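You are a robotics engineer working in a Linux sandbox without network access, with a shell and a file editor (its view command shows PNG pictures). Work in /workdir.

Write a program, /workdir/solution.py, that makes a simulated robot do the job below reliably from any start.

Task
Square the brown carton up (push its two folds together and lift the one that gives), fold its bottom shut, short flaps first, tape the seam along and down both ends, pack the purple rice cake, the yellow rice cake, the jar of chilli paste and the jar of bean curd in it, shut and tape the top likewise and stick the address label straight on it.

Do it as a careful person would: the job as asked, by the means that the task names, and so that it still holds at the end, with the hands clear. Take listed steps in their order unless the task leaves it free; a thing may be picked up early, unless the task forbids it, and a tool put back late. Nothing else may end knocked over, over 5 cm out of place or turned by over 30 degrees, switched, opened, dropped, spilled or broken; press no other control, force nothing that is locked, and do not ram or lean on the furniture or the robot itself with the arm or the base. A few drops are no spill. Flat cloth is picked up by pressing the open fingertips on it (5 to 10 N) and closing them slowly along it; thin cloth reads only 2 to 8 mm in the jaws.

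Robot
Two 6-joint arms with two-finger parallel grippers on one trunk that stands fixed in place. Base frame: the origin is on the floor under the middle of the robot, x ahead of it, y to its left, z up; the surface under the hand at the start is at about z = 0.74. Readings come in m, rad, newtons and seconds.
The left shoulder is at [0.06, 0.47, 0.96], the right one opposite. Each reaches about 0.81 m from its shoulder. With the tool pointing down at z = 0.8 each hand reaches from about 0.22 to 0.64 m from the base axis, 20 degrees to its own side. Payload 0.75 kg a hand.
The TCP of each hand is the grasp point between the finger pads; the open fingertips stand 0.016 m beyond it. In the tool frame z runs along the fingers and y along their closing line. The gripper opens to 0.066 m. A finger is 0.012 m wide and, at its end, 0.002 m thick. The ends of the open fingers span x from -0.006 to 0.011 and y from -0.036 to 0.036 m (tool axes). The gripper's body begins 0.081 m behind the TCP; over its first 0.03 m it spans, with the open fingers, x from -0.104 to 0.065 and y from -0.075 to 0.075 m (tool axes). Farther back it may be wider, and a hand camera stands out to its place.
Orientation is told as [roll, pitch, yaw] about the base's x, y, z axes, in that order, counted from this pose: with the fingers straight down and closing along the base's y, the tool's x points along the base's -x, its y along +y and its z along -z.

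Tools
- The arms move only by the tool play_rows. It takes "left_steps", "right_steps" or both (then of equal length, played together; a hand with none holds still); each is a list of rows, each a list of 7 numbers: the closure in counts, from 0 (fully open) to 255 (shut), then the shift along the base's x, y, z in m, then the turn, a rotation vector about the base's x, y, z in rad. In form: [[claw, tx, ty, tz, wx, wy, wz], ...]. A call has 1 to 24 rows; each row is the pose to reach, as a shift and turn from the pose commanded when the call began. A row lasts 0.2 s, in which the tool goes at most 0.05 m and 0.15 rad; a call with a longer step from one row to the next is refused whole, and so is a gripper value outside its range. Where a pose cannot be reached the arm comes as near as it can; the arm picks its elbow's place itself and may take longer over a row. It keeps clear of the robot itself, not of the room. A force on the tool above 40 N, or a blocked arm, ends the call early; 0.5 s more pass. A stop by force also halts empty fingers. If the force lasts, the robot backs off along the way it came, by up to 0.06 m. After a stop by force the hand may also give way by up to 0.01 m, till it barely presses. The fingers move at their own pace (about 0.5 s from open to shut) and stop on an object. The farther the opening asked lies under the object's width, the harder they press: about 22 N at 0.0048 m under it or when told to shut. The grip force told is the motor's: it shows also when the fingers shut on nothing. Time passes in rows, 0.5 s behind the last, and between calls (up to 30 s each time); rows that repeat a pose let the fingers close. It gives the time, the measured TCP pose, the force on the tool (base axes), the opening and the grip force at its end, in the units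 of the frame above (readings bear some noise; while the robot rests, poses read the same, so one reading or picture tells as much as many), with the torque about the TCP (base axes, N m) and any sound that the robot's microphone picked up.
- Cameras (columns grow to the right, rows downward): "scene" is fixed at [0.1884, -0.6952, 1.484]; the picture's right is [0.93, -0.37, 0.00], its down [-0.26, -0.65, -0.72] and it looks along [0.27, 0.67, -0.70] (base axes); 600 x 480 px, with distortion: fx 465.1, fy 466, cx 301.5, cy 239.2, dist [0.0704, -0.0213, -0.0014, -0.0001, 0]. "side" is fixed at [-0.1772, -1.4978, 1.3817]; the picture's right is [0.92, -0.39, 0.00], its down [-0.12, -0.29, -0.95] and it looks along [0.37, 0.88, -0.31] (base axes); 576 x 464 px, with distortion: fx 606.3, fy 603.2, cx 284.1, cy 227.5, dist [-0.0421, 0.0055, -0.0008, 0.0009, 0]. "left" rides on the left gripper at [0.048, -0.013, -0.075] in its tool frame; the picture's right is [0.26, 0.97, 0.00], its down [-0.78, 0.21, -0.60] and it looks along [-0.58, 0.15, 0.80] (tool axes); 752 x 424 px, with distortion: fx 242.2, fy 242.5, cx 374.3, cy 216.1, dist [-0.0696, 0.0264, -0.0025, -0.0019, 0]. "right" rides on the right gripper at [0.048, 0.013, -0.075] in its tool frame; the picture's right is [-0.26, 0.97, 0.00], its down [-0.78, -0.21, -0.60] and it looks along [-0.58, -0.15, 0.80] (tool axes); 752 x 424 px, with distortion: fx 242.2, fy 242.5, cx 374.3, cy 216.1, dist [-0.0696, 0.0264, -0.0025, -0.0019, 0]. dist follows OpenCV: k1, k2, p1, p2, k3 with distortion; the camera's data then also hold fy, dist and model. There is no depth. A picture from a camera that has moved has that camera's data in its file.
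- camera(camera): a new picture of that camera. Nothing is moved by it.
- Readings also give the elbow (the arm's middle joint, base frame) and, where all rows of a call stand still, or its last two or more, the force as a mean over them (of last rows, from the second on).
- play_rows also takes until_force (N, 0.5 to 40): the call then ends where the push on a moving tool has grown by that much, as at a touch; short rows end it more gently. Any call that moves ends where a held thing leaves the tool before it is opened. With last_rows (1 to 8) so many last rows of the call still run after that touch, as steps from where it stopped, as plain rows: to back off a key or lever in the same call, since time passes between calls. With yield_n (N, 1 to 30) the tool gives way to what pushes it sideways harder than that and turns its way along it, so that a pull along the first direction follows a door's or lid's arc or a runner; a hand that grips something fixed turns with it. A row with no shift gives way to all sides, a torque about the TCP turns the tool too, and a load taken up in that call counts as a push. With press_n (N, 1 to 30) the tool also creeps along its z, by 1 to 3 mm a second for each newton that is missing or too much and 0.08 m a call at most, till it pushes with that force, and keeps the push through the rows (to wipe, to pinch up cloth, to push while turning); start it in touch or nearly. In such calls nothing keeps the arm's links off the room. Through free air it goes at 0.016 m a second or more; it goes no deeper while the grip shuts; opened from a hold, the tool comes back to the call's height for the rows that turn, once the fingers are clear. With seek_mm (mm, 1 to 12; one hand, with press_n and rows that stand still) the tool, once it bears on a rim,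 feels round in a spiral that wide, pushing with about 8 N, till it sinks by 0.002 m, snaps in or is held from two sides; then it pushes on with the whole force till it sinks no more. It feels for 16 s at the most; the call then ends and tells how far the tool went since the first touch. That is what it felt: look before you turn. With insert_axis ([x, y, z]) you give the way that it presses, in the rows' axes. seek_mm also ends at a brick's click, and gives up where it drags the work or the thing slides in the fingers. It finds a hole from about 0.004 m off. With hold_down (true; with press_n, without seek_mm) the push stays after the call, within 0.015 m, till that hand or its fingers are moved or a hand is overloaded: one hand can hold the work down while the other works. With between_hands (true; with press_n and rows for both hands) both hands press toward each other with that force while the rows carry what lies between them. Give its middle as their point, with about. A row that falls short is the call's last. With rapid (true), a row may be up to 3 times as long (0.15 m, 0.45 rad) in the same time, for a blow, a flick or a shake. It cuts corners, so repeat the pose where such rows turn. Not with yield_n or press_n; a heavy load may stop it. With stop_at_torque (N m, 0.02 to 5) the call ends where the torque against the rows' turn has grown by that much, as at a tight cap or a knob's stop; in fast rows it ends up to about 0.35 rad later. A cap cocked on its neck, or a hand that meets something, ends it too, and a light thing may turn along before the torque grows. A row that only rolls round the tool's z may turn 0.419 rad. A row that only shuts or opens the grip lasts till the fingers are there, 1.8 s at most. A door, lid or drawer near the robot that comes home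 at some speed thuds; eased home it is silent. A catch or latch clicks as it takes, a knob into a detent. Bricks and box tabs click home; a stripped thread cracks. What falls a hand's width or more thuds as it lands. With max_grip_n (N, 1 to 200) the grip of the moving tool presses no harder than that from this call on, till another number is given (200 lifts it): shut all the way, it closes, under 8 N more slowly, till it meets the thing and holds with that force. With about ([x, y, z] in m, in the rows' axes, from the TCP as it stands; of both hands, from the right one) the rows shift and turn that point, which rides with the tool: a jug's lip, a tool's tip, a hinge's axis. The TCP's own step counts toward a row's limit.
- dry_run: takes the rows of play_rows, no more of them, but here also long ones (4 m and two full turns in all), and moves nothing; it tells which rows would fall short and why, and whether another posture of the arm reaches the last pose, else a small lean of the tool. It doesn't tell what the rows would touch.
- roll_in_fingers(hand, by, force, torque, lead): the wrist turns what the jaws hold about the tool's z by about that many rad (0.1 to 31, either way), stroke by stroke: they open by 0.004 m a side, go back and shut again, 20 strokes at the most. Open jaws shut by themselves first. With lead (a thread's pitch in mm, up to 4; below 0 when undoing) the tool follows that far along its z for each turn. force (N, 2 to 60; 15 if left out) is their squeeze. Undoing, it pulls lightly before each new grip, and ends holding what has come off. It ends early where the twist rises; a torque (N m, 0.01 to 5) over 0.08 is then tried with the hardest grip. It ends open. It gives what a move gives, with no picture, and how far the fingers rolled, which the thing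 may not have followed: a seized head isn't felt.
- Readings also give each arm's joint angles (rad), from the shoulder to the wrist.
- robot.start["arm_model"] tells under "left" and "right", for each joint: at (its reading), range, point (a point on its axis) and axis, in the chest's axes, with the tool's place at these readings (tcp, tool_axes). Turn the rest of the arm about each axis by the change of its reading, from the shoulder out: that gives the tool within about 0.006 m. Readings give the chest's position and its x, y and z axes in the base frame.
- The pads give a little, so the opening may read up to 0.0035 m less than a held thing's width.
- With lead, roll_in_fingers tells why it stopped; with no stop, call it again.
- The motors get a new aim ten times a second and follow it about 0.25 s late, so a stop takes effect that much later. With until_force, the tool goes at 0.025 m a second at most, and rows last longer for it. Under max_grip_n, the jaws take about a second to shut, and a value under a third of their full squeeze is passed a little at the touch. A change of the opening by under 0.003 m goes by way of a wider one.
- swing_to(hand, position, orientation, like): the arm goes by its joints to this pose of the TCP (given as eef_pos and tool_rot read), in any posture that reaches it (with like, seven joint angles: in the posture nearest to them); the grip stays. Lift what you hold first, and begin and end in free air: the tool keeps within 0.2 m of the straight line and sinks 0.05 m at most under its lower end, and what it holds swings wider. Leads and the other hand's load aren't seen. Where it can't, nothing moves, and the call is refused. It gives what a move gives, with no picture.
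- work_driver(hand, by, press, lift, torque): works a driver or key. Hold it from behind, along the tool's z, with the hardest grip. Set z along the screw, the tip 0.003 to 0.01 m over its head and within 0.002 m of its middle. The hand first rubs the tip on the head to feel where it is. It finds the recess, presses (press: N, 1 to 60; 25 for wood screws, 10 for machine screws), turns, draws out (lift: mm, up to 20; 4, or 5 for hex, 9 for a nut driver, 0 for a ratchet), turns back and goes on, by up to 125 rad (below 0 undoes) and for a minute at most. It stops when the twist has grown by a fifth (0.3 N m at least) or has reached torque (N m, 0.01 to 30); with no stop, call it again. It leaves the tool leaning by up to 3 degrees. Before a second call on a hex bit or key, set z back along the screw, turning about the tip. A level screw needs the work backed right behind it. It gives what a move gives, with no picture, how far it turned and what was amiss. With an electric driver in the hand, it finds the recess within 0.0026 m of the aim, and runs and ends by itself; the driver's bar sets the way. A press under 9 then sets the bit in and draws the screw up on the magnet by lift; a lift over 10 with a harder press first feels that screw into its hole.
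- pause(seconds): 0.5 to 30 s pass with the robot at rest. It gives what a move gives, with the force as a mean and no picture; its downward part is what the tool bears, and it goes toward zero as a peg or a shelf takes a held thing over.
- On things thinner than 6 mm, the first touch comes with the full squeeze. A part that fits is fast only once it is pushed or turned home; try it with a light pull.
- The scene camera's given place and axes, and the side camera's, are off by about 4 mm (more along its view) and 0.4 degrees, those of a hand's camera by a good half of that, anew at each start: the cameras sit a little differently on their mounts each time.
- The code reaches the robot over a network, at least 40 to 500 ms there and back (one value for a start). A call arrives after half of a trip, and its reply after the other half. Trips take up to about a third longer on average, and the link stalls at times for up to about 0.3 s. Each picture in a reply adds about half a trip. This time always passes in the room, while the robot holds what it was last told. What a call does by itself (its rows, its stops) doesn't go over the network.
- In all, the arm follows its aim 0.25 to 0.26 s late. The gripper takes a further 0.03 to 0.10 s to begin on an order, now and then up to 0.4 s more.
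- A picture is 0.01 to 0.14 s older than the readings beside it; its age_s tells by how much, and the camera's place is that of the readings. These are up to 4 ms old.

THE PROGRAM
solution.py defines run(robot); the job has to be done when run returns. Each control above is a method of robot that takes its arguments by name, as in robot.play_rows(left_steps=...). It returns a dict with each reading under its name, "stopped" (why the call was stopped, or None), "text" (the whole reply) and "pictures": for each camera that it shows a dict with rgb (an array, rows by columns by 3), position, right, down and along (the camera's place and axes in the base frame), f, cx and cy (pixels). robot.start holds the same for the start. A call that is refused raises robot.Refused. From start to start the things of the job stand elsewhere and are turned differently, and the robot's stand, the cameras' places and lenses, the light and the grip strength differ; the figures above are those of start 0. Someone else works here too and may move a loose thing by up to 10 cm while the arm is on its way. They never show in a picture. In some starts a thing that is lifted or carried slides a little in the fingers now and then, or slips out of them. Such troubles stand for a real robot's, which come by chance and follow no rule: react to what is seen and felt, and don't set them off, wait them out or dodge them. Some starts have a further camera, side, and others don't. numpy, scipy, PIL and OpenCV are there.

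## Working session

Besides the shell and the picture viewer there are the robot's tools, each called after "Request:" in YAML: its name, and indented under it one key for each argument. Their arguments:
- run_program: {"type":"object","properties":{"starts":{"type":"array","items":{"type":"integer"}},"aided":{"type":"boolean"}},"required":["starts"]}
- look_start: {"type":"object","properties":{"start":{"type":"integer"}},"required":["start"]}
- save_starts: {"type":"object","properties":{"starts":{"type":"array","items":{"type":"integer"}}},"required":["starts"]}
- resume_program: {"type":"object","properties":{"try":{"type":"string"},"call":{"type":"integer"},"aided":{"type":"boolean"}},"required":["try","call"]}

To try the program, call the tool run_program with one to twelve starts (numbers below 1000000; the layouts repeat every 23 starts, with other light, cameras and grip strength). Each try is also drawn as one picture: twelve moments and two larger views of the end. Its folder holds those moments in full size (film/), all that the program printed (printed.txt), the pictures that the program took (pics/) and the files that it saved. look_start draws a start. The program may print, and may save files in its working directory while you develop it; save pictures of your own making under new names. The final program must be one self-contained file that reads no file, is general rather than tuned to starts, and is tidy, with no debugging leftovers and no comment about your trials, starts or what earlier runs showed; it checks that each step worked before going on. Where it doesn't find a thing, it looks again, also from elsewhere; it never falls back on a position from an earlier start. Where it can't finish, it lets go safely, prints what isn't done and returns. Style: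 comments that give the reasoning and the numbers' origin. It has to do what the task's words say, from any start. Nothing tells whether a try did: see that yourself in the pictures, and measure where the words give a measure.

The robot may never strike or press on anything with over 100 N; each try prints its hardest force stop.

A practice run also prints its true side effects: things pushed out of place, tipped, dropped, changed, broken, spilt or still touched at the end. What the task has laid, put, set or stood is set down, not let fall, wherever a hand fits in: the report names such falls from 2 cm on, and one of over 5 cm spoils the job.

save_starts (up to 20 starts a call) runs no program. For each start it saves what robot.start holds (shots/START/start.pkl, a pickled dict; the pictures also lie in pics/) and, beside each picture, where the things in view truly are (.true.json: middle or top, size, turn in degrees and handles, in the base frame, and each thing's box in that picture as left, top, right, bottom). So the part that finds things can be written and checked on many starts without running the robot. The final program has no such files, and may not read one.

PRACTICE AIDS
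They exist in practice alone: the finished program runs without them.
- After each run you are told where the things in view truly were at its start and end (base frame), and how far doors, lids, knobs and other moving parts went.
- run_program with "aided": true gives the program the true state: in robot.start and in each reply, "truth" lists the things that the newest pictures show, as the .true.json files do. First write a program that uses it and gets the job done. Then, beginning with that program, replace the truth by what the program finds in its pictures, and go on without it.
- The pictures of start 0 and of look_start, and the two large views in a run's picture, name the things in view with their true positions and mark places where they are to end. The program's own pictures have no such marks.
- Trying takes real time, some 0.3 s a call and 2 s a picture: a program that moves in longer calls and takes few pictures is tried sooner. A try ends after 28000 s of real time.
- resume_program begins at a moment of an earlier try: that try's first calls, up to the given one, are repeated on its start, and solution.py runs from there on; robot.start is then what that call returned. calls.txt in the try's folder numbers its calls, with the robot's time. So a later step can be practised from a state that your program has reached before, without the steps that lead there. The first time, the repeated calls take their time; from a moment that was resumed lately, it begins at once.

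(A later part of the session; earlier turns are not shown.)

```bash
cd /workdir; cat src/room.py src/motion.py
```

```text
from sight import *

# Sizes in m, from the things' outlines in the pictures.
TABLE = 0.74
LENGTH, WIDTH, HEIGHT, FLAP, BOARD = 0.24, 0.17, 0.111, 0.086, 0.0035
FLAT = vec(LENGTH + WIDTH + 0.003, HEIGHT + 2 * FLAP, 0.01)
UPSIDE_DOWN, UPRIGHT = HEIGHT + FLAP, HEIGHT + BOARD      # the height of the rim above the table
JAR_RADIUS, JAR_HEIGHT = 0.026, 0.058
CAKE = vec(0.123, 0.05, 0.036)
LABEL, FEEDER = vec(0.114, 0.076, 0.001), vec(0.12, 0.112, 0.075)
# The gun's frame: x from the handle to the roller, y toward the blade, z up as it lies; the origin is
# in the middle of its outline, GUN_HEIGHT over the table.
GUN_HEIGHT = 0.029
HANDLE, ROLL, ROLLER, ROLLER_RADIUS = vec(-0.087, -0.0175, 0), vec(0.036, 0.0075, 0), vec(0.1415, -0.0505, 0), 0.012


class Place:
    """A spot on the table with axes: u along the thing, v across it to the left."""

    def __init__(self, x, y, yaw):
        self.values, self.yaw = vec(x, y, yaw), yaw
        self.centre, self.axes = vec(x, y, TABLE), turn(Z, yaw)
        self.u, self.v = self.axes.T[:2]

    def at(self, u=0.0, v=0.0, z=0.0):
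        return self.centre + self.axes @ vec(u, v, z)

    def local(self, points):
        return (points - self.centre) @ self.axes

    def moved(self, u=0.0, v=0.0, yaw=0.0):
        return Place(*self.at(u, v)[:2], self.yaw + yaw)

    def toward(self, other, t):
        return Place(*self.values + (other.values - self.values) * t)

    def near(self, other, distance, degrees):
        return np.linalg.norm(self.centre - other.centre) < distance and abs(wrap(self.yaw - other.yaw, 180)) < degrees

    def box(self, size, u=0.0, v=0.0, z=0.0):
        """A box that stands at the height z."""
        return box(self.at(u, v, z + size[2] / 2), self.axes, size)


def flat_shape(place):
    return [place.box(FLAT, z=0.004)]


def tube_shape(place, angle):
    """The carton on its side, its walls raised to the angle; the place is the middle of the lower wall."""
    c, s = cos_sin(angle)
    return [vec(*[place.at(u + top * c, v, top * s + z) for u in (-LENGTH / 2 - 0.002, LENGTH / 2 + 0.002)
                  for v in (-FLAT[1] / 2, FLAT[1] / 2) for top, z in ((0, 0), (WIDTH, BOARD))])]


def carton_shape(place, rim, short=(), long=()):
    """The carton with the angles of its upper flaps (0 up, 90 shut), first the one at -u or -v."""
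    parts = [place.box((LENGTH + BOARD, WIDTH + BOARD, rim))]
    for inward, half, size, hinge, angles in ((place.u, LENGTH / 2, WIDTH - 0.006, rim - 0.004, short),
                                              (place.v, WIDTH / 2, LENGTH - 0.002, rim, long)):
        for inward, angle in zip((inward, -inward), angles):
            along = -lean(-inward, angle)
            parts.append(box(place.at(z=hinge) - inward * half + along * FLAP / 2, frame(along, inward), (BOARD, size, FLAP)))
    return parts


def jar_shape(place):
    return [drum(place.centre, place.axes, ((0, 0.022), (0.005, JAR_RADIUS), (0.04, JAR_RADIUS), (JAR_HEIGHT, 0.025)))]


def cake_shape(place):
    """A pillow: rounded across, and thinner toward its ends."""
    c, s = cos_sin(np.arange(0, 360, 30))
    c, s = np.sign(c) * np.abs(c) ** 0.7, np.sign(s) * np.abs(s) ** 0.7
    rings = [np.column_stack([0 * c + end * u, c * across, s * up]) for end in (-1, 1)
             for u, across, up in ((0.55, 1, 1), (0.85, 0.85, 0.7), (1, 0.45, 0.2))]
    return [place.at(z=CAKE[2] / 2) + np.vstack(rings) * CAKE / 2 @ place.axes.T]


def gun_parts():
    """Handle, roll, the tape from the roll round the roller, its tail, and the plate, in the gun's frame."""
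    roll, roller = (drum(centre, np.eye(3), ((-0.024, radius), (0.024, radius)))
                    for centre, radius in ((ROLL, 0.055), (ROLLER, ROLLER_RADIUS)))
    web, tail = (np.vstack([roller, vec([x, y, -0.024], [x, y, 0.024])]) for x, y in ((0.08, 0.04), (0.131, -0.028)))
    plate = vec(*[(x, y, z) for x, y in ((-0.03, -0.03), (-0.03, 0.012), (0.15, -0.06), (0.135, -0.025))
                  for z in (-GUN_HEIGHT, -0.026)])
    return [box(HANDLE, np.eye(3), (0.133, 0.02, 0.031)), roll, web, tail, plate]


GUN = gun_parts()


def gun_shape(place):
    return [place.at(z=GUN_HEIGHT) + points @ place.axes.T for points in GUN]


def label_shape(place):
    return [place.box(LABEL, z=FEEDER[2] - LABEL[2] / 2)]


def feeder_shape(place):
    """The feeder with its label, whose middle is the place and whose free end points along -u."""
    return [place.box(FEEDER, u=0.026), *label_shape(place)]


def leaflet_shape(place):
    """The stand behind the middle of its foot: 0.41 m wide, 0.3 m long and leaning back by 30 degrees."""
    return [vec(*[place.at(u, v, z) for u, z in ((0, 0), (0.15, 0.26), (0.17, 0)) for v in (-0.205, 0.205)])]


def separation(first, second):
    """How far apart two lists of convex parts are, at the least."""
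    def beyond(part, points):
        faces = ConvexHull(part).equations
        return (points @ faces[:, :3].T + faces[:, 3]).min(axis=0).max()
    return min(max(beyond(a, b), beyond(b, a)) for a in first for b in second)


# Balls (x, y, z, radius) in the tool frame that cover the hand: its rail, its two cameras and its body.
HAND_BALLS = vec([0, -0.06, -0.1, 0.019], [0, 0.06, -0.1, 0.019], [0, -0.028, -0.105, 0.028], [0, 0.028, -0.105, 0.028],
                 [-0.087, 0, -0.116, 0.027], [-0.05, 0, -0.12, 0.02], [0.052, 0, -0.077, 0.022],
                 [0, 0, -0.14, 0.036], [0, 0, -0.2, 0.036])
# The same for a finger; its y counts from the pad.
FINGER_BALLS = vec([0.002, 0.002, 0.011, 0.006], [0, 0.005, -0.012, 0.009], [0, 0.008, -0.038, 0.015], [0, 0.01, -0.065, 0.02])
SLAB = box(vec(0, 0, 0.8575), np.eye(3), (0.41, 1.3, 0.055))      # the plate that carries both arms


def arm_shape(arm):
    """Boxes round the fingers, the hand and the forearm."""
    p, R, places, _ = arm.fk(arm.q)
    elbow, wrist = places[2:4]
    return [box(p - R[:, 2] * 0.03, R, (0.03, 0.09, 0.09)), box(p + R @ vec(-0.02, 0, -0.145), R, (0.17, 0.15, 0.13)),
            box((elbow + wrist) / 2, frame(wrist - elbow, X + Z), (0.06, 0.06, FOREARM + 0.06))]


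class Room:
    """What the arms have to keep clear of: convex parts by name."""

    def __init__(self):
        self.faces = {}
        self.put("slab", [SLAB])

    def plus(self, name, parts):
        """A copy of the room with one thing more, or in another place."""
        room = copy.copy(self)
        room.faces = dict(self.faces)
        room.put(name, parts)
        return room

    def put(self, name, parts):
        self.faces[name] = [ConvexHull(points).equations for points in parts]

    def drop(self, name):
        self.faces.pop(name, None)

    def distance(self, points, but=()):
        """How far each point is, at the least, from the nearest part."""
        return np.min([(points @ faces[:, :3].T + faces[:, 3]).max(axis=1)
                       for name, parts in self.faces.items() if name not in but for faces in parts], axis=0)

    def clearance(self, arm, q, gap=None, but=(), loaded=True):
        """The least distance between the room and the forearm, the hand or what it carries."""
        p, R, places, _ = arm.fk(q)
        finger = FINGER_BALLS + vec(0, (arm.gap if gap is None else gap) / 2, 0, 0)
        balls = np.vstack([HAND_BALLS, finger, finger * vec(1, -1, 1, 1), arm.carried[:None if loaded else 0]])
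        points = np.vstack([p + balls[:, :3] @ R.T, np.linspace(places[3], places[2], 6)[1:]])
        distance = np.minimum(self.distance(points, but), points[:, 2] - TABLE + 0.02)
        return (distance - np.append(balls[:, 3], [0.032] * 5)).min()

    def room_for(self, arm, ways, but=()):
        """The empty hand's least clearance at these way points; -1 if one is out of easy reach."""
        try:
            return min(self.clearance(arm, arm.posture(way, 0.12), way.gap, but, False) for way in ways)
        except Failed:
            return -1.0

    def route(self, arm, way, margin=0.03):
        """Postures from the arm's present one to the way point: up, across and down as far as needed."""
        start, end = arm.q_goal, arm.posture(arm.eased(way))

        def lifted(q, height):
            p, R, places, _ = arm.fk(q)
            wrist = places[3] + Z * height - arm.shoulder
            room = np.sqrt(max(0.585 ** 2 - wrist[2] ** 2, 0)) / np.hypot(*wrist[:2])
            return arm.nearest(p + Z * height - wrist * vec(1, 1, 0) * max(1 - room, 0), R, q) if height else q

        def least(a, b):
            count = int(np.abs(b - a).max() / 0.06) + 2
            return min(self.clearance(arm, q) for q in np.linspace(a, b, count))

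        def shortfall(a, b, *ends):
            """By how much the leg comes nearer to things than the margin, or than its fixed ends are."""
            return max(min([margin] + [self.clearance(arm, q) - 0.003 for q in ends]) - least(a, b), 0)

        heights = (0, 0.04, 0.08, 0.13, 0.19, 0.26)
        ups, downs = ([(h, top, shortfall(q, top, q)) for h in heights for top in [lifted(q, h)] if top is not None]
                      for q in (start, end))
        best = (np.inf, None)
        for (h0, q0, miss0), (h1, q1, miss1) in sorted(itertools.product(ups, downs), key=lambda pair: pair[0][0] + pair[1][0]):
            if miss0 + miss1 < best[0]:
                miss = miss0 + miss1 + shortfall(q0, q1, *[q for h, q in ((h0, q0), (h1, q1)) if not h])
                best = min(best, (miss + 0.002 * (h0 + h1) * (miss > 0), [start, q0, q1, end]), key=lambda entry: entry[0])
        self.miss = best[0]  # dev
        return best[1]
from room import *

# ---------------------------------------------------------------- moving

class Robot:
    """Moves both arms through way points, with the joints' give and friction allowed for."""

    def __init__(self, robot):
        self.robot, self.room = robot, Room()
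        self.left, self.right = Arm("left", robot.start), Arm("right", robot.start)
        self.arms = (self.left, self.right)

    def read(self, reply):
        for arm in self.arms:
            arm.read(reply)

    def note(self, thing, place):
        """Take note of where a thing now is; None if it has left the table."""
        thing.place = place
        if place:
            self.room.put(thing.name, thing.shape(place))
        else:
            self.room.drop(thing.name)

    def move(self, paths, step=0.03, swing=0.1, hold=0, **options):
        """Play the paths, at most `step` m and `swing` rad a row.

        Returns False where the robot stopped the move."""
        paths = listed(paths)
        ways = {arm: [arm.goal] for arm in paths}
        for targets in zip(*paths.values()):
            pairs = [(ways[arm][-1], target) for arm, target in zip(paths, targets)]
            count = int(np.ceil(max(max(np.linalg.norm(b.p - a.p) / step, np.linalg.norm(rotvec(b.R @ a.R.T)) / swing,
                                        np.linalg.norm(b.push - a.push) / 5, 1) for a, b in pairs)))
            for arm, (a, b) in zip(paths, pairs):
                ways[arm] += [a.toward(b, k / count) for k in range(1, count + 1)]
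        plans = {arm: arm.plan(ways[arm][1:] + ways[arm][-1:] * hold) for arm in paths}
        rows = self.split_long_rows(plans)
        calls = -(-len(rows) // 24)
        for part in np.array_split(np.arange(len(rows)), calls):
            steps = {arm.name + "_steps": [] for arm in paths}
            for k in part:
                for arm, (way, _, _, (p, R)) in zip(paths, rows[k]):
                    arm.gap = arm.gap if way.gap is None else way.gap
                    steps[arm.name + "_steps"].append([float(value) for value in (
                        255 * (1 - arm.gap / FULL_OPENING), *(p - arm.command[0]), *rotvec(R @ arm.command[1].T))])
            reply = self.robot.play_rows(**steps, **options)
            self.read(reply)
            for arm, row in zip(paths, rows[part[-1]]):
                arm.goal, arm.q_goal, arm.slack, arm.command = row
            if reply["stopped"]:
                for arm in self.arms:
                    arm.rebase()
            for arm in self.arms:
                # Everything that is carried is at least 0.02 m thick.
                if arm.held and arm.width < 0.008:
                    self.note(arm.held, Place(*arm.point(arm.load[1])[:2], arm.held.place.yaw))
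                    arm.empty()
                    raise Slipped("the %s hand lost what it held" % arm.name)
            if reply["stopped"]:
                return False
        return True

    @staticmethod
    def split_long_rows(plans):
        """Rows for all arms, with further ones put in where the commands lie too far apart."""
        rows, before = [], [arm.command for arm in plans]
        for row in zip(*plans.values()):
            count = int(np.ceil(max(max(np.linalg.norm(p - p0) / 0.048, np.linalg.norm(rotvec(R @ R0.T)) / 0.145, 1)
                                    for (p0, R0), (_, _, _, (p, R)) in zip(before, row))))
            for t in np.arange(1, count + 1) / count:
                rows.append([(*state, (p0 + (p - p0) * t, slerp(R0, R, t)))
                             for (p0, R0), (*state, (p, R)) in zip(before, row)])
            before = [entry[3] for entry in row]
        return rows

    def go(self, paths, within=None, **options):
        """A move through free air; with `within` (m) it is corrected until it is that near."""
        paths = listed(paths)
        if not self.move(paths, **options):
            raise Failed("a hand met something on its way")
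        for arm in paths:
            if arm.adrift:
                p, R = arm.command
                arm.command, arm.adrift = (p + arm.p - arm.goal.p, arm.R @ arm.goal.R.T @ R), False
                self.move({arm: arm.goal})
        for _ in range(3 if within else 0):
            off = [arm for arm in paths if np.linalg.norm(arm.behind()) > within]
            if not off:
                break
            for arm in off:
                if np.linalg.norm(arm.p - arm.goal.p) > 0.016:
                    raise Failed("the %s hand is held up on its way" % arm.name)
                error = arm.q_goal - arm.q
                if abs(arm.q[4]) < 0.3:
                    error[[3, 5]] = 0
                # A joint that stopped short needs a longer lead; one that overshot leads the other way.
                short = error * arm.slack > 0
                arm.bias = np.clip(arm.bias + error * np.where(short, 1.0, 0.5), -0.02, 0.02)
                arm.q_goal = arm.q_goal - error
            self.move({arm: arm.goal for arm in off})

    def grip(self, arm, gap, **options):
        self.move({arm: arm.goal.moved(gap=gap)}, hold=2, **options)

    def travel(self, ways, pace=1.0):
        """A wide move, {arm: way point}, by the joints and over whatever stands in between."""
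        for arm in self.arms:
            if arm not in ways:
                self.room.put("other arm", arm_shape(arm))
        routes = {arm: self.room.route(arm, way) for arm, way in ways.items()}
        self.room.drop("other arm")
        paths = {arm: [] for arm in ways}
        for leg in range(3):
            count = int(np.ceil(max(np.abs(q[leg + 1] - q[leg]).max() for q in routes.values()) / 0.2))
            for arm, q in routes.items():
                paths[arm] += [Way(*arm.fk(between)[:2]) for between in np.linspace(q[leg], q[leg + 1], count + 1)[1:]]
                arm.bias = np.zeros(6)
        self.go({arm: paths[arm][:-1] + [way] for arm, way in ways.items()}, step=0.045 * pace, swing=0.14 * pace)

    def bear(self, ways, reach):
        """Press on surfaces whose places are known only within `reach`, with the way points' pushes.

        A soft arm comes to rest on the surface whatever it was told, so its way point is moved to
        there until the two agree. Returns, for each arm, how far along its push the way point went."""
        shifts = dict.fromkeys(ways, 0.0)
        for _ in range(6):
            self.move({arm: way.moved(unit(way.push) * shifts[arm]) for arm, way in ways.items()}, step=0.006)
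            ahead = {arm: -arm.behind() @ unit(way.push) for arm, way in ways.items()}
            shifts = {arm: shifts[arm] + ahead[arm] for arm in ways}
            if max(map(abs, shifts.values())) > reach:
                break
            if max(map(abs, ahead.values())) < 0.003:
                return shifts
        raise Failed("a hand finds nothing to bear on")

    def withdraw(self):
        """Both hands stop pushing and come back along their fingers and up; empty ones open a little first."""
        def back(arm, distance, up):
            return Way(arm.p - arm.R[:, 2] * distance + Z * up, arm.R, gap=None if arm.held else max(arm.gap, 0.03))

        for arm in self.arms:
            for paths in ([back(arm, 0, 0)] * 3, [back(arm, 0.03, 0.01), back(arm, 0.05, 0.06)]):
                try:
                    self.move({arm: paths}, step=0.015)
                except Failed:
                    break
```

```bash
cd /workdir; cat src/eyes.py src/job.py
```

```text
from motion import *

# ---------------------------------------------------------------- finding things

CELL = 0.004
GRID = np.stack(np.meshgrid(np.arange(0.05, 0.95, CELL), np.arange(-0.8, 0.7, CELL), TABLE, indexing="ij"), -1)[:, :, 0]


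def oblong(length, width, u0=0.0, v0=0.0, hollow=None):
    """A region in a thing's own axes; with `hollow` only a rim of that width."""
    def region(u, v):
        depth = np.minimum(length / 2 - np.abs(u - u0), width / 2 - np.abs(v - v0))
        return (depth > 0) & (depth < (hollow or 1))
    return region


def ring(inner, outer, u0=0.0, v0=0.0):
    return lambda u, v: np.abs(np.hypot(u - u0, v - v0) - (inner + outer) / 2) <= (outer - inner) / 2


class Thing:
    """Something on the table: what it looks like and where it was last seen.

    Its patches (colours, height, region, weight) serve the search; its outline, in `colours`
    against what is `behind` it, serves the fit."""

    def __init__(self, name, shape, colours, patches, yaws=(0,), convex=True, behind=(GREEN,), face=None):
        self.name, self.shape, self.colours, self.patches, self.yaws = name, shape, colours, patches, yaws
        self.convex, self.behind, self.face = convex, behind, face or shape
        self.place = None

    def search(self, views, others=(), within=None):
        """The place at which the patches best match the pictures laid over the table, if any does.

        A pixel counts for a patch where it has the patch's colour, and against it where the table shows."""
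        free = [~view.silhouette(others, 2) if others else True for view in views]
        maps = []
        for colours, height, _, _ in self.patches:
            votes = np.array([view.sample((view.shows(*colours) & clear) * 1 - (view.shows(GREEN) & (GREEN not in colours)),
                                          GRID + Z * height) for view, clear in zip(views, free)])
            voters = len(views) if GREEN in colours else np.maximum(np.abs(votes).sum(axis=0), 1)
            maps.append((votes.sum(axis=0) / voters).astype(np.float32))
        near = np.linalg.norm(GRID - self.place.centre, axis=2) < within if within else True
        steps = np.arange(-66, 67) * CELL
        offsets = np.stack(np.meshgrid(steps, steps, 0.0, indexing="ij"), -1)[:, :, 0]
        best, place = 0.0, None
        for yaw in self.yaws:
            u, v, _ = np.moveaxis(offsets @ turn(Z, yaw), -1, 0)
            scores = []
            for evidence, (_, _, region, weight) in zip(maps, self.patches):
                kernel = region(u, v).astype(np.float32)
                scores.append(cv2.filter2D(evidence, -1, kernel / kernel.sum(), borderType=cv2.BORDER_CONSTANT) * weight)
            # The first patch has to be there: at least a quarter of it.
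            score = np.where(near & (scores[0] > 0.25 * self.patches[0][3]), sum(scores), 0)
            if score.max() > best:
                best, place = score.max(), Place(*GRID.reshape(-1, 3)[score.argmax(), :2], yaw)
        return place

    def fit(self, views, place, others=(), trusted=None):
        outlines = outlines_of(views, self.face(place), self.colours, others, self.convex, self.behind)
        return Fit(lambda *values: self.face(Place(*values)), place.values, (0.02, 0.02, 15), outlines, trusted)


def outlines_of(views, parts, colours, others=(), convex=False, behind=(GREEN,), slack=0.015):
    """In each picture the border of the coloured pieces that lie mostly where the parts are expected."""
    outlines = []
    for view in views:
        distance = np.linalg.norm(np.vstack(parts).mean(axis=0) - view.position)
        expected = view.silhouette(parts, slack * view.f / distance)
        mask = view.shows(*colours) & ~(view.silhouette(others, 2) if others else np.False_)
        # Closing joins across creases and gaps; opening takes off the fringes of other things.
        pieces = [piece for piece in blobs(grow(grow(grow(grow(mask, -1), 3), -4), 2), 25)
                  if (piece & expected).sum() > 0.6 * piece.sum()]
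        if pieces:
            mask = grow(np.any(pieces, axis=0), 1) & mask | np.any(pieces, axis=0)
            if convex:
                hull = cv2.convexHull(np.argwhere(mask)[:, ::-1].astype(np.int32))
                mask = cv2.fillConvexPoly(np.zeros(mask.shape, np.uint8), hull, 1) > 0
            outlines.append(view.outline(mask, behind))
    return outlines


def flap_ends_in(views, parts):
    """In each picture the cut edges on large pieces of card near where the ends of the carton's flaps are expected."""
    edges = []
    for view in views:
        distance = np.linalg.norm(np.vstack(parts).mean(axis=0) - view.position)
        card = np.any(blobs(grow(grow(grow(view.shows(BROWN, ORANGE), 2), -8), 6), 1500), axis=0)
        within = card & view.silhouette([flap[1::2] for flap in parts[1:]], 0.04 * view.f / distance)
        if within.any():
            edges.append(view.cut_edges(within))
    return edges


def cake(name, colour):
    """A band of print runs round its middle, so the ends count most."""
    return Thing(name, cake_shape, (colour,), [((colour,), 0.022, oblong(0.112, 0.04), 0.5),
                                               ((colour,), 0.022, oblong(0.026, 0.036, 0.043), 0.5),
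                                               ((colour,), 0.022, oblong(0.026, 0.036, -0.043), 0.5),
                                               ((GREEN,), 0.015, oblong(0.16, 0.09, hollow=0.012), 0.3)], range(-90, 90, 10))


def jar(name, colour):
    return Thing(name, jar_shape, (colour,), [((colour,), JAR_HEIGHT, ring(0, 0.021), 1),
                                              ((GREEN,), JAR_HEIGHT, ring(0.03, 0.04), 0.5)])


def things_of_the_job():
    """In the order of the search: what is found first hides its colours from the later ones."""
    return [
        Thing("flat carton", flat_shape, (BROWN,), [((BROWN,), 0.012, oblong(0.4, 0.27), 1),
                                                    ((GREEN,), 0.005, oblong(0.46, 0.33, hollow=0.02), 0.5)],
              range(-135, -44, 5)),
        Thing("tape gun", gun_shape, (RED, ORANGE), [((ORANGE,), 0.053, ring(0.04, 0.053, *ROLL[:2]), 1),
                                                     ((RED,), 0.053, ring(0, 0.034, *ROLL[:2]), 1),
                                                     ((RED,), 0.04, oblong(0.125, 0.018, *HANDLE[:2]), 1)],
              range(-180, 180, 6), convex=False),
        cake("purple rice cake", PURPLE), cake("yellow rice cake", YELLOW),
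        jar("jar of chilli paste", RED), jar("jar of bean curd", YELLOW),
        Thing("leaflet", leaflet_shape, (), [((LIGHT,), 0.015, oblong(0.03, 0.39, 0.02), 1),
                                             ((GREEN,), 0, oblong(0.03, 0.41, -0.02), 1),
                                             ((CREAM, BROWN), 0.13, oblong(0.08, 0.39, 0.08), 3)], range(-40, 41, 4)),
        Thing("label feeder", feeder_shape, (LIGHT,), [((LIGHT,), FEEDER[2], oblong(0.108, 0.07), 1),
                                                       ((DARK,), FEEDER[2], oblong(0.115, 0.108, 0.026, hollow=0.014), 1),
                                                       ((GREEN,), 0.04, oblong(0.23, 0.2, 0.015, hollow=0.02), 0.7)],
              range(-60, 61, 6), convex=False, behind=(GREEN, DARK), face=label_shape)]


class Carton:
    """The squared carton: its place, the height of its rim, the angles of its upper flaps and how far it is out of square."""

    def __init__(self, place, rim):
        self.place, self.rim, self.short, self.long, self.skew = place, rim, (0, 0), (0, 0), 0.0

    def shape(self, x, y, yaw, skew, *angles):
        place = Place(x, y, yaw)
        return [points + np.outer(place.local(points)[:, 1], place.u) * np.radians(skew)
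                for points in carton_shape(place, self.rim, angles[:2], angles[2:])]

    @property
    def values(self):
        return vec(*self.place.values, self.skew, *self.short, *self.long)

    def at(self, u=0.0, v=0.0, z=0.0):
        """A point counted from the middle of the rim."""
        return self.place.at(u, v, self.rim + z)


class Worker(Robot):
    """The robot with its cameras and what it knows of the things."""

    def __init__(self, robot):
        super().__init__(robot)
        self.casts = {name: colour_cast(picture["rgb"]) for name, picture in robot.start["pictures"].items()}
        self.scene_error = np.zeros(6)
        self.things = {thing.name: thing for thing in things_of_the_job()}
        self.flat, self.gun, *_, self.leaflet, self.feeder = self.things.values()
        self.goods = [thing for name, thing in self.things.items() if "cake" in name or "jar" in name]
        self.table = self.plan = self.tube = self.carton = None

    def view(self, name, arm=None):
        return View(self.robot.camera(camera=name)["pictures"][name], self.casts[name], arm)

    def look(self, *arms):
        """Pictures from the scene camera and from these hands."""
        return [self.view("scene").corrected(self.scene_error)] + [self.view(arm.name, arm) for arm in arms]

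    def gaze(self, arm, target, toward, pitch, distance):
        """A way point from which the hand's camera has the target in the clear strip beside the fingers.

        The hand leans by `pitch` toward the level direction, or further if it has no room like that."""
        toward = unit(toward * vec(1, 1, 0))
        point = vec(0.048, -0.013 * arm.side, -0.075) + vec(-0.3, 0.12 * arm.side, 1) * (distance + 0.075)
        ways = [Way(target, frame(lean(toward, pitch + more), -toward), point, gap=FULL_OPENING) for more in (0, 7, -7, 14, 21, 28)]
        return max(ways, key=lambda way: min(self.room.room_for(arm, [way]), 0.03))

    def alike(self, thing):
        """The parts of other things that could be mistaken for this one."""
        colours = set(thing.patches[0][0] + thing.colours) if thing.colours else {BROWN}
        return [part for other in self.things.values() if other is not thing and other.place
                and colours & set(other.colours) for part in other.shape(other.place)]

    def find(self, thing, views, within=None, trusted=None):
        """Search the pictures for the thing and fit its outline. Returns the fit, or None if it doesn't show."""
        others = self.alike(thing)
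        place = thing.search(views, others, within)
        if place is None:
            return None
        if thing.colours:
            fit = thing.fit(views, place, others, trusted)
            if fit.support < 25 or fit.agreement < 0.5:
                return None
            place = Place(*fit.values)
        self.note(thing, place)
        return fit if thing.colours else True

    def survey(self):
        """Look over the table, from further poses until everything has been found."""
        views = [View(self.robot.start["pictures"]["scene"], self.casts["scene"])]
        for count, (x, y, pitch, yaw) in enumerate(((0.27, 0.16, -3, -15), (0.33, 0.37, -3, -20), (0.42, 0.25, -12, 0),
                                                    (0.3, 0.15, 10, 30), (0.4, 0.45, 15, -45))):
            self.travel({arm: Way(vec(x, y * arm.side, 1.13), turn(Z, yaw * arm.side) @ turn(Y, -pitch) @ DOWN, gap=FULL_OPENING)
                         for arm in self.arms})
            views += [self.view(arm.name, arm) for arm in self.arms]
            views += [self.view("scene")] if count % 2 else []
            fit = count and self.find(self.flat, views)
            if not fit:
                continue
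            # The large carton shows how each camera is off, so the small things agree between the pictures.
            aligned = [fit.corrected(view) for view in views]
            self.scene_error = fit.errors.get("scene", self.scene_error)
            for thing in self.things.values():
                if thing is not self.flat:
                    self.note(thing, None)
            missing = [thing.name for thing in self.things.values() if thing is not self.flat and not self.find(thing, aligned)]
            if set(missing) <= {"leaflet"}:
                green = blobs(grow(np.any([view.sample(view.shows(GREEN), GRID, False) for view in aligned], axis=0), -2), 1000)
                self.table = ConvexHull(GRID[np.any(green, axis=0)][:, :2]).equations
                return
        raise Failed("not everything was found on the table")

    def on_table(self, points):
        """How far the outermost point lies within the table's edge."""
        return -(points[:, :2] @ self.table[:, :2].T + self.table[:, 2]).max()

    def find_again(self, thing, arm):
        """Look for a thing that is not where it was: round its last place first, then over the whole table."""
        for x, y, within in ((*thing.place.centre[:2], 0.18), (0.4, 0.3 * arm.side, None), (0.55, 0.1 * arm.side, None),
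                             (0.3, 0.05 * arm.side, None)):
            target = vec(np.clip(x, 0.3, 0.58), y, TABLE)
            self.travel({arm: self.gaze(arm, target, target - arm.shoulder, 5, 0.3)})
            if self.find(thing, self.look(arm), within):
                return
        raise Failed("the %s is nowhere to be seen" % thing.name)

    def stand_back(self, target):
        """Both hands go where their cameras see the target from either side; returns the pictures."""
        self.travel({arm: self.gaze(arm, target, X * 0.5 - Y * arm.side, 20, 0.27) for arm in self.arms})
        return self.look(*self.arms)

    def rest(self, *arms):
        self.travel({arm: Way(vec(0.3, 0.4 * arm.side, 1.08), DOWN, gap=FULL_OPENING) for arm in arms})

    def fit_carton(self, views, shape, guesses, spread, flap_ends=False):
        """The best fit of a shape of the carton from these guesses; if none serves, from places round about."""
        gun = gun_shape(self.gun.place) if self.gun.place else ()

        def fit_from(start):
            parts = shape(*start)
            return Fit(shape, start, spread, outlines_of(views, parts, (BROWN, ORANGE), gun) + (flap_ends_in(views, parts) if flap_ends else []))

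        fits = []
        for turned, (dx, dy) in itertools.product((0, 20, -20), ((0, 0), (0.06, 0), (-0.06, 0), (0, 0.06), (0, -0.06))):
            fits += [fit_from(vec(x + dx, y + dy, yaw + turned, *rest)) for x, y, yaw, *rest in guesses]
            best = max(fits, key=lambda fit: fit.support * fit.agreement)
            if best.support > 60 and best.agreement > 0.72:
                break
        if not Place(*best.values[:3]).near(Place(*guesses[0][:3]), 0.02, 6):
            best = max(best, fit_from(vec(*best.values[:3], *guesses[0][3:])), fit_from(best.values), key=lambda fit: fit.support * fit.agreement)
        if best.support < 40 or best.agreement < 0.6:
            raise Failed("the carton does not look as it should")
        self.room.put("carton", best.parts)
        return best

    def expect(self, **changes):
        """Take note of what has been done to the carton."""
        vars(self.carton).update(changes)
        self.room.put("carton", self.carton.shape(*self.carton.values))

    def align_on_carton(self, views, hidden, behind=(GREEN,)):
        """The pictures with their cameras set right by the outline of the shut carton, of which a part is hidden."""
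        def shut(*values):
            return carton_shape(Place(*values), self.carton.rim + BOARD / 2)

        guess = self.carton.place.values
        fit = Fit(shut, guess, (0.008, 0.008, 3), outlines_of(views, shut(*guess), (BROWN, ORANGE), hidden, behind=behind))
        if fit.support < 60:
            raise Failed("the carton does not show")
        self.expect(place=Place(*fit.values))
        return [fit.corrected(view) for view in views]

    def see_carton(self, views=None, long=()):
        """Measure the carton's place and flaps; without pictures given, from poses that suit.

        `long` lists the angles at which the long flaps may stand, if that is in doubt."""
        carton = self.carton
        if views is None:
            views = self.stand_back(carton.at(z=-0.02))
        if long:
            fit = self.fit_carton(views, carton.shape, [(*carton.values[:6], angle, angle) for angle in long], (0.02, 0.02, 5, 3) + (0.1,) * 4)
            carton.place, carton.long = Place(*fit.values[:3]), fit.values[6:]
        # Flaps that lie level hardly show in the outline, so they are left as they are.
        fit = self.fit_carton(views, carton.shape, [carton.values], (0.02, 0.02, 5, 3, *np.where(carton.values[4:] > 80, 0.1, 8)), min(carton.long) < 80)
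        carton.place, carton.skew, carton.short, carton.long = Place(*fit.values[:3]), fit.values[3], fit.values[4:6], fit.values[6:]
from label import *

# ---------------------------------------------------------------- the job

STEPS = [("finding the things", Worker.survey), ("clearing the place", clear_the_place),
         ("squaring the carton up", square_up), ("standing it on its top", stand_on_its_top),
         ("folding the bottom", fold_bottom), ("taping the bottom", tape_shut), ("turning it over", turn_over),
         ("packing", pack), ("folding the top", fold_top), ("taping the top", tape_shut), ("sticking the label on", stick_label)]
TRIES = 4


def let_go(w):
    """Draw both hands back and set down what they hold."""
    w.withdraw()
    for _ in range(2):
        try:
            if w.left.held:
                set_aside(w, w.left.held, packing_pitch(w.left.held))
            if w.right.held:
                put_gun_back(w)
            return
        except (Failed, w.robot.Refused):
            w.withdraw()


def attempt(w, name, step):
    """Each step begins with a look at how things are, so after a trouble it is simply begun anew."""
    for _ in range(TRIES):
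        try:
            step(w)
            return True
        except (Failed, w.robot.Refused) as trouble:
            print("Trouble with %s: %s." % (name, trouble))
            let_go(w)
    return False


def run(robot):
    w = Worker(robot)
    for number, (name, step) in enumerate(STEPS):
        if not attempt(w, name, step):
            print("Not done: %s." % ", ".join(name for name, _ in STEPS[number:]))
            return
    print("The carton is packed, taped and labelled.")
```

```bash
cd /workdir; cat src/square.py
```

```text
from goods import *

# ---------------------------------------------------------------- squaring the carton up


def see_flat(w):
    if not w.find(w.flat, w.stand_back(w.flat.place.centre * vec(0, 1, 1) + X * max(w.flat.place.centre[0], 0.36)), 0.2):
        raise Failed("the flat carton is not to be seen")


def slide_flat(w):
    """Slide the flat carton to its place under both hands' fingertips, which grip better than the table."""
    goal, gun = w.plan.flat, gun_shape(w.gun.place)

    def room_for_hands(place):
        return min(w.room.room_for(arm, [arm.eased(way)], [w.flat.name]) for arm, way in beside_the_folds(w, place).items())

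    for _ in range(4):
        start = w.flat.place
        if start.near(goal, 0.012, 4) and room_for_hands(start) > min(room_for_hands(goal) - 0.005, 0.006):
            return
        v = np.clip(0.43 - (start.centre[0] + goal.centre[0]) / 2, -0.09, 0.09)

        def fingers(place, height=0.0, force=0.0):
            return {arm: Way(place.at(-apart * arm.side, v, 0.011 + height), frame(lean(unit(place.v + place.u * arm.side), 20), -place.v),
                             FINGERTIP, -Z * force, 0.03) for arm in w.arms}

        for apart in (0.165, 0.14, 0.115):
            if all(w.room.room_for(arm, [arm.eased(way)], [w.flat.name]) > 0.012 for arm, way in fingers(start).items()):
                break
        # Sideways first or last, whichever keeps farther from the gun.
        corner = max((start.toward(goal, 0.5), Place(start.centre[0], *goal.values[1:]), Place(*start.values[:1], goal.centre[1], start.yaw)),
                     key=lambda place: min(separation(flat_shape(place.toward(end, t)), gun) for end in (start, goal) for t in (0, 0.5, 0.9)))
        w.travel(fingers(start, 0.06))
        w.go(fingers(start, 0.01))
        sunk = w.bear(fingers(start, 0.004, 6), 0.02)
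        w.move([{arm: way.moved(-Z * (sunk[arm] + 0.002)) for arm, way in fingers(place, 0.004, 6).items()} for place in (corner, goal)],
               step=0.012, swing=0.03)
        w.go({arm: Way(arm.point(FINGERTIP) + Z * 0.05, arm.goal.R, FINGERTIP) for arm in w.arms})
        w.note(w.flat, goal)
        see_flat(w)
    if not w.flat.place.near(goal, 0.015, 5):
        raise Failed("the flat carton would not slide to its place")


def at_the_foot(w, heel, angle, force=0.0):
    """The left fingertips as a stop for the left wall's foot; the hand leans away as the wall rises."""
    u, tilt = w.tube[0].u, np.interp(angle, [36, 80], [6, 50])
    return Way(heel + u * 0.012 * (1 - cos_sin(tilt)[0]), frame(lean(u, tilt), -u), HEEL, u * force, 0.03)


def part_the_layers(w, rise):
    """Squeeze the two folds and lift the right one, which gives.

    The layers part only if a fingertip's corner bears on the crease itself, `rise` above the table."""
    left, right = w.arms
    for _ in range(3):
        planned = w.flat.place
        w.travel(beside_the_folds(w, planned, 0.1))
        if w.find(w.flat, w.look(*w.arms), 0.2) and w.flat.place.near(planned, 0.015, 4):
            break
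        slide_flat(w)
    flat = w.flat.place
    u, ready = flat.u, beside_the_folds(w, flat)
    axes = {arm: way.R for arm, way in ready.items()}
    w.go(beside_the_folds(w, flat, 0.01), within=0.003)
    w.bear({arm: way.moved(push=-Z * 9) for arm, way in ready.items()}, 0.014)
    near, far = left.point(TOE) + u * 0.013, right.point(TOE) - u * 0.013 + Z * rise
    w.move({left: Way(near, axes[left], TOE, -Z * 4), right: Way(far, axes[right], TOE)}, step=0.005)
    w.go({right: right.goal}, within=0.0012)

    def squeeze(force, lift):
        return {left: Way(near, axes[left], TOE, u * force - Z * 4),
                right: Way(far + Z * lift - u * lift ** 2 / 0.45, axes[right], TOE, -u * force)}

    # The hands follow their push until the folds stop them.
    for _ in range(5):
        w.move(squeeze(7, 0), step=0.004, hold=1)
        closed = (left.point(TOE) - near) @ u, (right.point(TOE) - far) @ u
        near, far = near + u * closed[0], far + u * closed[1]
        span = np.linalg.norm(right.point(TOE) - left.point(TOE))
        if closed[0] - closed[1] < 0.004 and span < FLAT[0] + 0.01 or span < FLAT[0] - 0.03:
            break
    for force, lift in ((9, 0.02), (14, 0.035), (19, 0.045), (14, 0.06)):
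        w.move(squeeze(force, lift), step=0.01)
    # With the fold 0.06 m up, a carton that has opened is 0.008 m shorter than one that only tilts.
    if not 0.005 < span - np.linalg.norm(right.point(TOE) - left.point(TOE)) < 0.02:
        w.move([squeeze(7, 0.02), squeeze(0, 0)], step=0.01)
        raise Failed("the carton's layers did not part")
    w.tube = Place(*(far - u * (WIDTH + LENGTH / 2))[:2], flat.yaw), 22


def fold_at(place, angle):
    """The upper right fold of the carton on its side."""
    c, s = cos_sin(angle)
    return place.at(LENGTH / 2 + WIDTH * c, 0, WIDTH * s + BOARD)


def in_the_crease(place, angle, force=0.0):
    """The corners of the right fingertips in the groove of the upper right fold."""
    c, s = cos_sin(angle)
    u = place.u
    return Way(fold_at(place, angle) - Z * 0.002, frame(lean(-u, 15), u), TOE, ((Z * c - u * s) * 0.5 - (u * c + Z * s)) * force, 0.03)


def astride_the_fold(place, angle, force=0.0, down=0.0, above=0.007):
    """The open right hand with one finger behind the right wall, to push it, and the other over the top."""
    u, tilt = place.u, np.interp(angle, [90, 135], [25, 3])
    inside = np.interp(angle, [65, 90], [0.073, 0.06])
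    return Way(fold_at(place, angle) - u * inside + Z * above, frame(lean(-u, tilt), -place.v), vec(0, FULL_OPENING / 2, 0.016),
               (Z * cos_sin(angle)[0] * 0.5 - u) * force - Z * down, FULL_OPENING)


def take_hold(w):
    """Put the hands to a carton that stands part of the way open."""
    (place, angle), (left, right) = w.tube, w.arms

    def beside(out, up):
        return {left: at_the_foot(w, place.at(-LENGTH / 2 - 0.01 - out, 0, up), angle),
                right: astride_the_fold(place, angle).moved(place.u * out + Z * up)}

    w.travel(beside(0.02, 0.07))
    w.go(beside(0.018, 0.008), within=0.003)
    w.bear({left: beside(0.015, 0)[left].moved(push=-Z * 9)}, 0.025)
    w.move({left: left.goal.moved(place.u * 0.015, push=-Z * 3), right: astride_the_fold(place, angle, 2)}, step=0.005)


def raise_the_walls(w, right_hand, last):
    """Swing the right fold up about the crease below it, while the left fingers keep the carton from leaving.

    They also push the carton along, so that the left hand has room to lean back."""
    (start, first), (left, right) = w.tube, w.arms
    u = start.u
    heel = left.point(HEEL) + Z * 0.0025 - at_the_foot(w, np.zeros(3), first).at
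    slide = max((w.plan.squared.centre - start.centre) @ u, 0.005)
    for count, angle in enumerate(np.linspace(min(first + 6, last), last, 8)):
        slid = slide * min(count / 3, 1)
        w.tube = start.moved(u=slid), angle
        if not w.move({left: at_the_foot(w, heel + u * slid, angle, 4), right: right_hand(*w.tube, np.interp(angle, [28, 45], [5, 3]))}, step=0.01):
            raise Failed("the carton jammed as it was raised")


def leave_the_foot(w):
    u, clear = w.tube[0].u, w.left.goal.moved(push=Z * 0)
    w.go({w.left: [clear.moved(Z * 0.015 - u * 0.01), clear.moved(Z * 0.08 - u * 0.05),
                   Way(clear.at + Z * 0.17 - u * 0.19, frame(lean(u, 40), -u), HEEL)]})


def open_up(w):
    """Raise the walls once and let them back: they stay far enough open for a better hold."""
    raise_the_walls(w, in_the_crease, 80)
    w.robot.pause(seconds=2)
    place = w.tube[0]
    w.move({w.right: [in_the_crease(place, angle, 1) for angle in (70, 60, 50, 40, 32)]}, step=0.015)
    w.go({w.right: w.right.goal.moved(place.u * 0.025 + Z * 0.04, push=Z * 0)})
    leave_the_foot(w)
    w.tube = place, 32


def overbend(w):
    """Push the walls on to where their creases stop, at 135 degrees: held there, they spring back to square.

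    The right hand presses on the top, so that friction holds the carton when the left hand has to leave."""
    right = w.right
    raise_the_walls(w, astride_the_fold, 90)
    place = w.tube[0].moved(u=-right.behind() @ w.tube[0].u)

    def on_the_top(angle, down=0.0, drive=0.0):
        return astride_the_fold(place, angle, drive, down, height)

    height = 0.0
    height = -w.bear({right: on_the_top(92, 10, 1.5)}, 0.03)[right] - 0.002
    w.move({right: on_the_top(93, 13, 2)})
    leave_the_foot(w)
    w.move({right: [on_the_top(*stage) for stage in ((100, 13, 1.5), (110, 11, 1), (120, 9, 1), (128, 7, 1), (133, 7, 0.5))]}, step=0.01)
    w.bear({right: on_the_top(134, 8)}, 0.03)
    w.robot.pause(seconds=8)
    place = place.moved(u=-right.behind() @ place.u)
    w.move({right: [on_the_top(angle, 4) for angle in (125, 115, 105, 95, 89)]}, step=0.01)
    w.go({right: on_the_top(89).moved(Z * 0.045 + place.u * 0.015)})
    w.tube = place, 90


def see_tube(w, views=None):
    """Measure the place and the walls' angle of the carton on its side."""
    place, angle = w.tube
    w.room.put("carton", tube_shape(place, angle))
    views = views or w.stand_back(place.at(z=0.1))
    fit = w.fit_carton(views, lambda x, y, yaw, angle: tube_shape(Place(x, y, yaw), angle),
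                       [(*place.values, guess) for guess in (angle, 55, 20)], (0.02, 0.02, 5, 10))
    w.tube = Place(*fit.values[:3]), fit.values[3]
    return w.tube


def square_up(w):
    rises = itertools.cycle((0.0035, 0.002, 0.005, 0.003))
    for _ in range(7):
        if w.tube and see_tube(w)[1] > 78:
            return
        if w.tube and w.tube[1] > 10:
            take_hold(w)
            overbend(w)
            continue
        if w.tube:
            w.note(w.flat, w.tube[0].moved(u=WIDTH / 2))
            w.room.drop("carton")
            w.tube = None
        slide_flat(w)
        try:
            part_the_layers(w, next(rises))
        except Failed:
            w.withdraw()
            see_flat(w)
            continue
        w.note(w.flat, None)
        open_up(w)
    raise Failed("the carton does not stay square")


def push_tube_away(w):
    """Push the carton on its side away from the arms' plate, with both hands' fingertips at the edge of its upper flap."""
    start = w.tube[0]
    end = Place(w.plan.squared.centre[0], start.centre[1], -90)

    def behind(place, back=0.0, up=0.0):
        return {arm: Way(place.at(-arm.side * 0.08, -FLAT[1] / 2 - 0.004 - back, WIDTH - 0.01 + up),
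                         frame(lean(place.u * arm.side, 15), -place.v), FINGERTIP, gap=0.0) for arm in w.arms}

    w.travel(behind(start, 0.015, 0.05))
    w.go([behind(start, 0.015), behind(start), behind(start.toward(end, 0.5)), behind(end), behind(end, 0.015), behind(end, 0.015, 0.05)], step=0.008)
    w.tube = end, w.tube[1]
    see_tube(w)


def stand_on_its_top(w):
    """Lift the carton by both short bottom flaps; it swings down and is set on its top flaps."""
    end, grip = w.plan.standing, -0.119

    def pinch(place, v, height, turned=0.0, gap=None, back=0.0):
        """The left wrist can follow less than half of the carton's turn."""
        return {arm: Way(place.at(-arm.side * LENGTH / 2, v, height) - R[:, 2] * back, R, gap=gap)
                for arm, part in zip(w.arms, (0.44, 1)) for R in [turn(place.u, -turned * part) @ frame(lean(place.v, 48), -place.v)]}

    for _ in range(3):
        # The hands' cameras stand out 0.095 m behind the pinch and have to stay in front of the arms' plate;
        # so the fingers also come in high.
        if min(way.p[0] for way in pinch(w.tube[0], grip, 0).values()) < SLAB[:, 0].max() + 0.1:
            push_tube_away(w)
        place, angle = w.tube
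        start = place.moved(u=0.1 / np.tan(np.radians(angle)))
        w.travel(pinch(start, -0.14, 0.2, 0, 0.05, 0.04))
        w.go([pinch(start, grip, 0.126, back=0.045), pinch(start, grip, 0.126), pinch(start, grip, 0.095)], within=0.002)
        # The right hand turns the carton; the left grip is so light that its flap turns between the pads.
        w.move(pinch(start, grip, 0.095, gap=0.0), hold=5, max_grip_n=2)
        w.grip(w.right, 0.0, max_grip_n=15)
        # The turn keeps just behind what the rise allows, so the far end skims the table.
        w.move([pinch(start.toward(end, t), grip * (1 - t), height, turned) for t, height, turned in
                ((0.1, 0.15, 10), (0.3, 0.22, 28), (0.6, 0.27, 52), (0.85, 0.29, 70), (1, 0.29, 84))], step=0.02)
        w.grip(w.right, 0.0, max_grip_n=2)
        standing = HEIGHT / 2 + FLAP + 0.0055 - grip
        w.move(pinch(end, 0, standing, 84), step=0.01)
        w.move(pinch(end, 0, standing, 84, 0.03), hold=2, max_grip_n=200)
        w.go(pinch(end, 0, standing, 70, back=0.05))
        w.carton = Carton(end, UPSIDE_DOWN)
        w.expect()
        views = w.stand_back(w.carton.at())
        try:
            w.see_carton(views)
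            return
        except Failed:
            see_tube(w, views)
    raise Failed("the carton could not be stood on its top")
```

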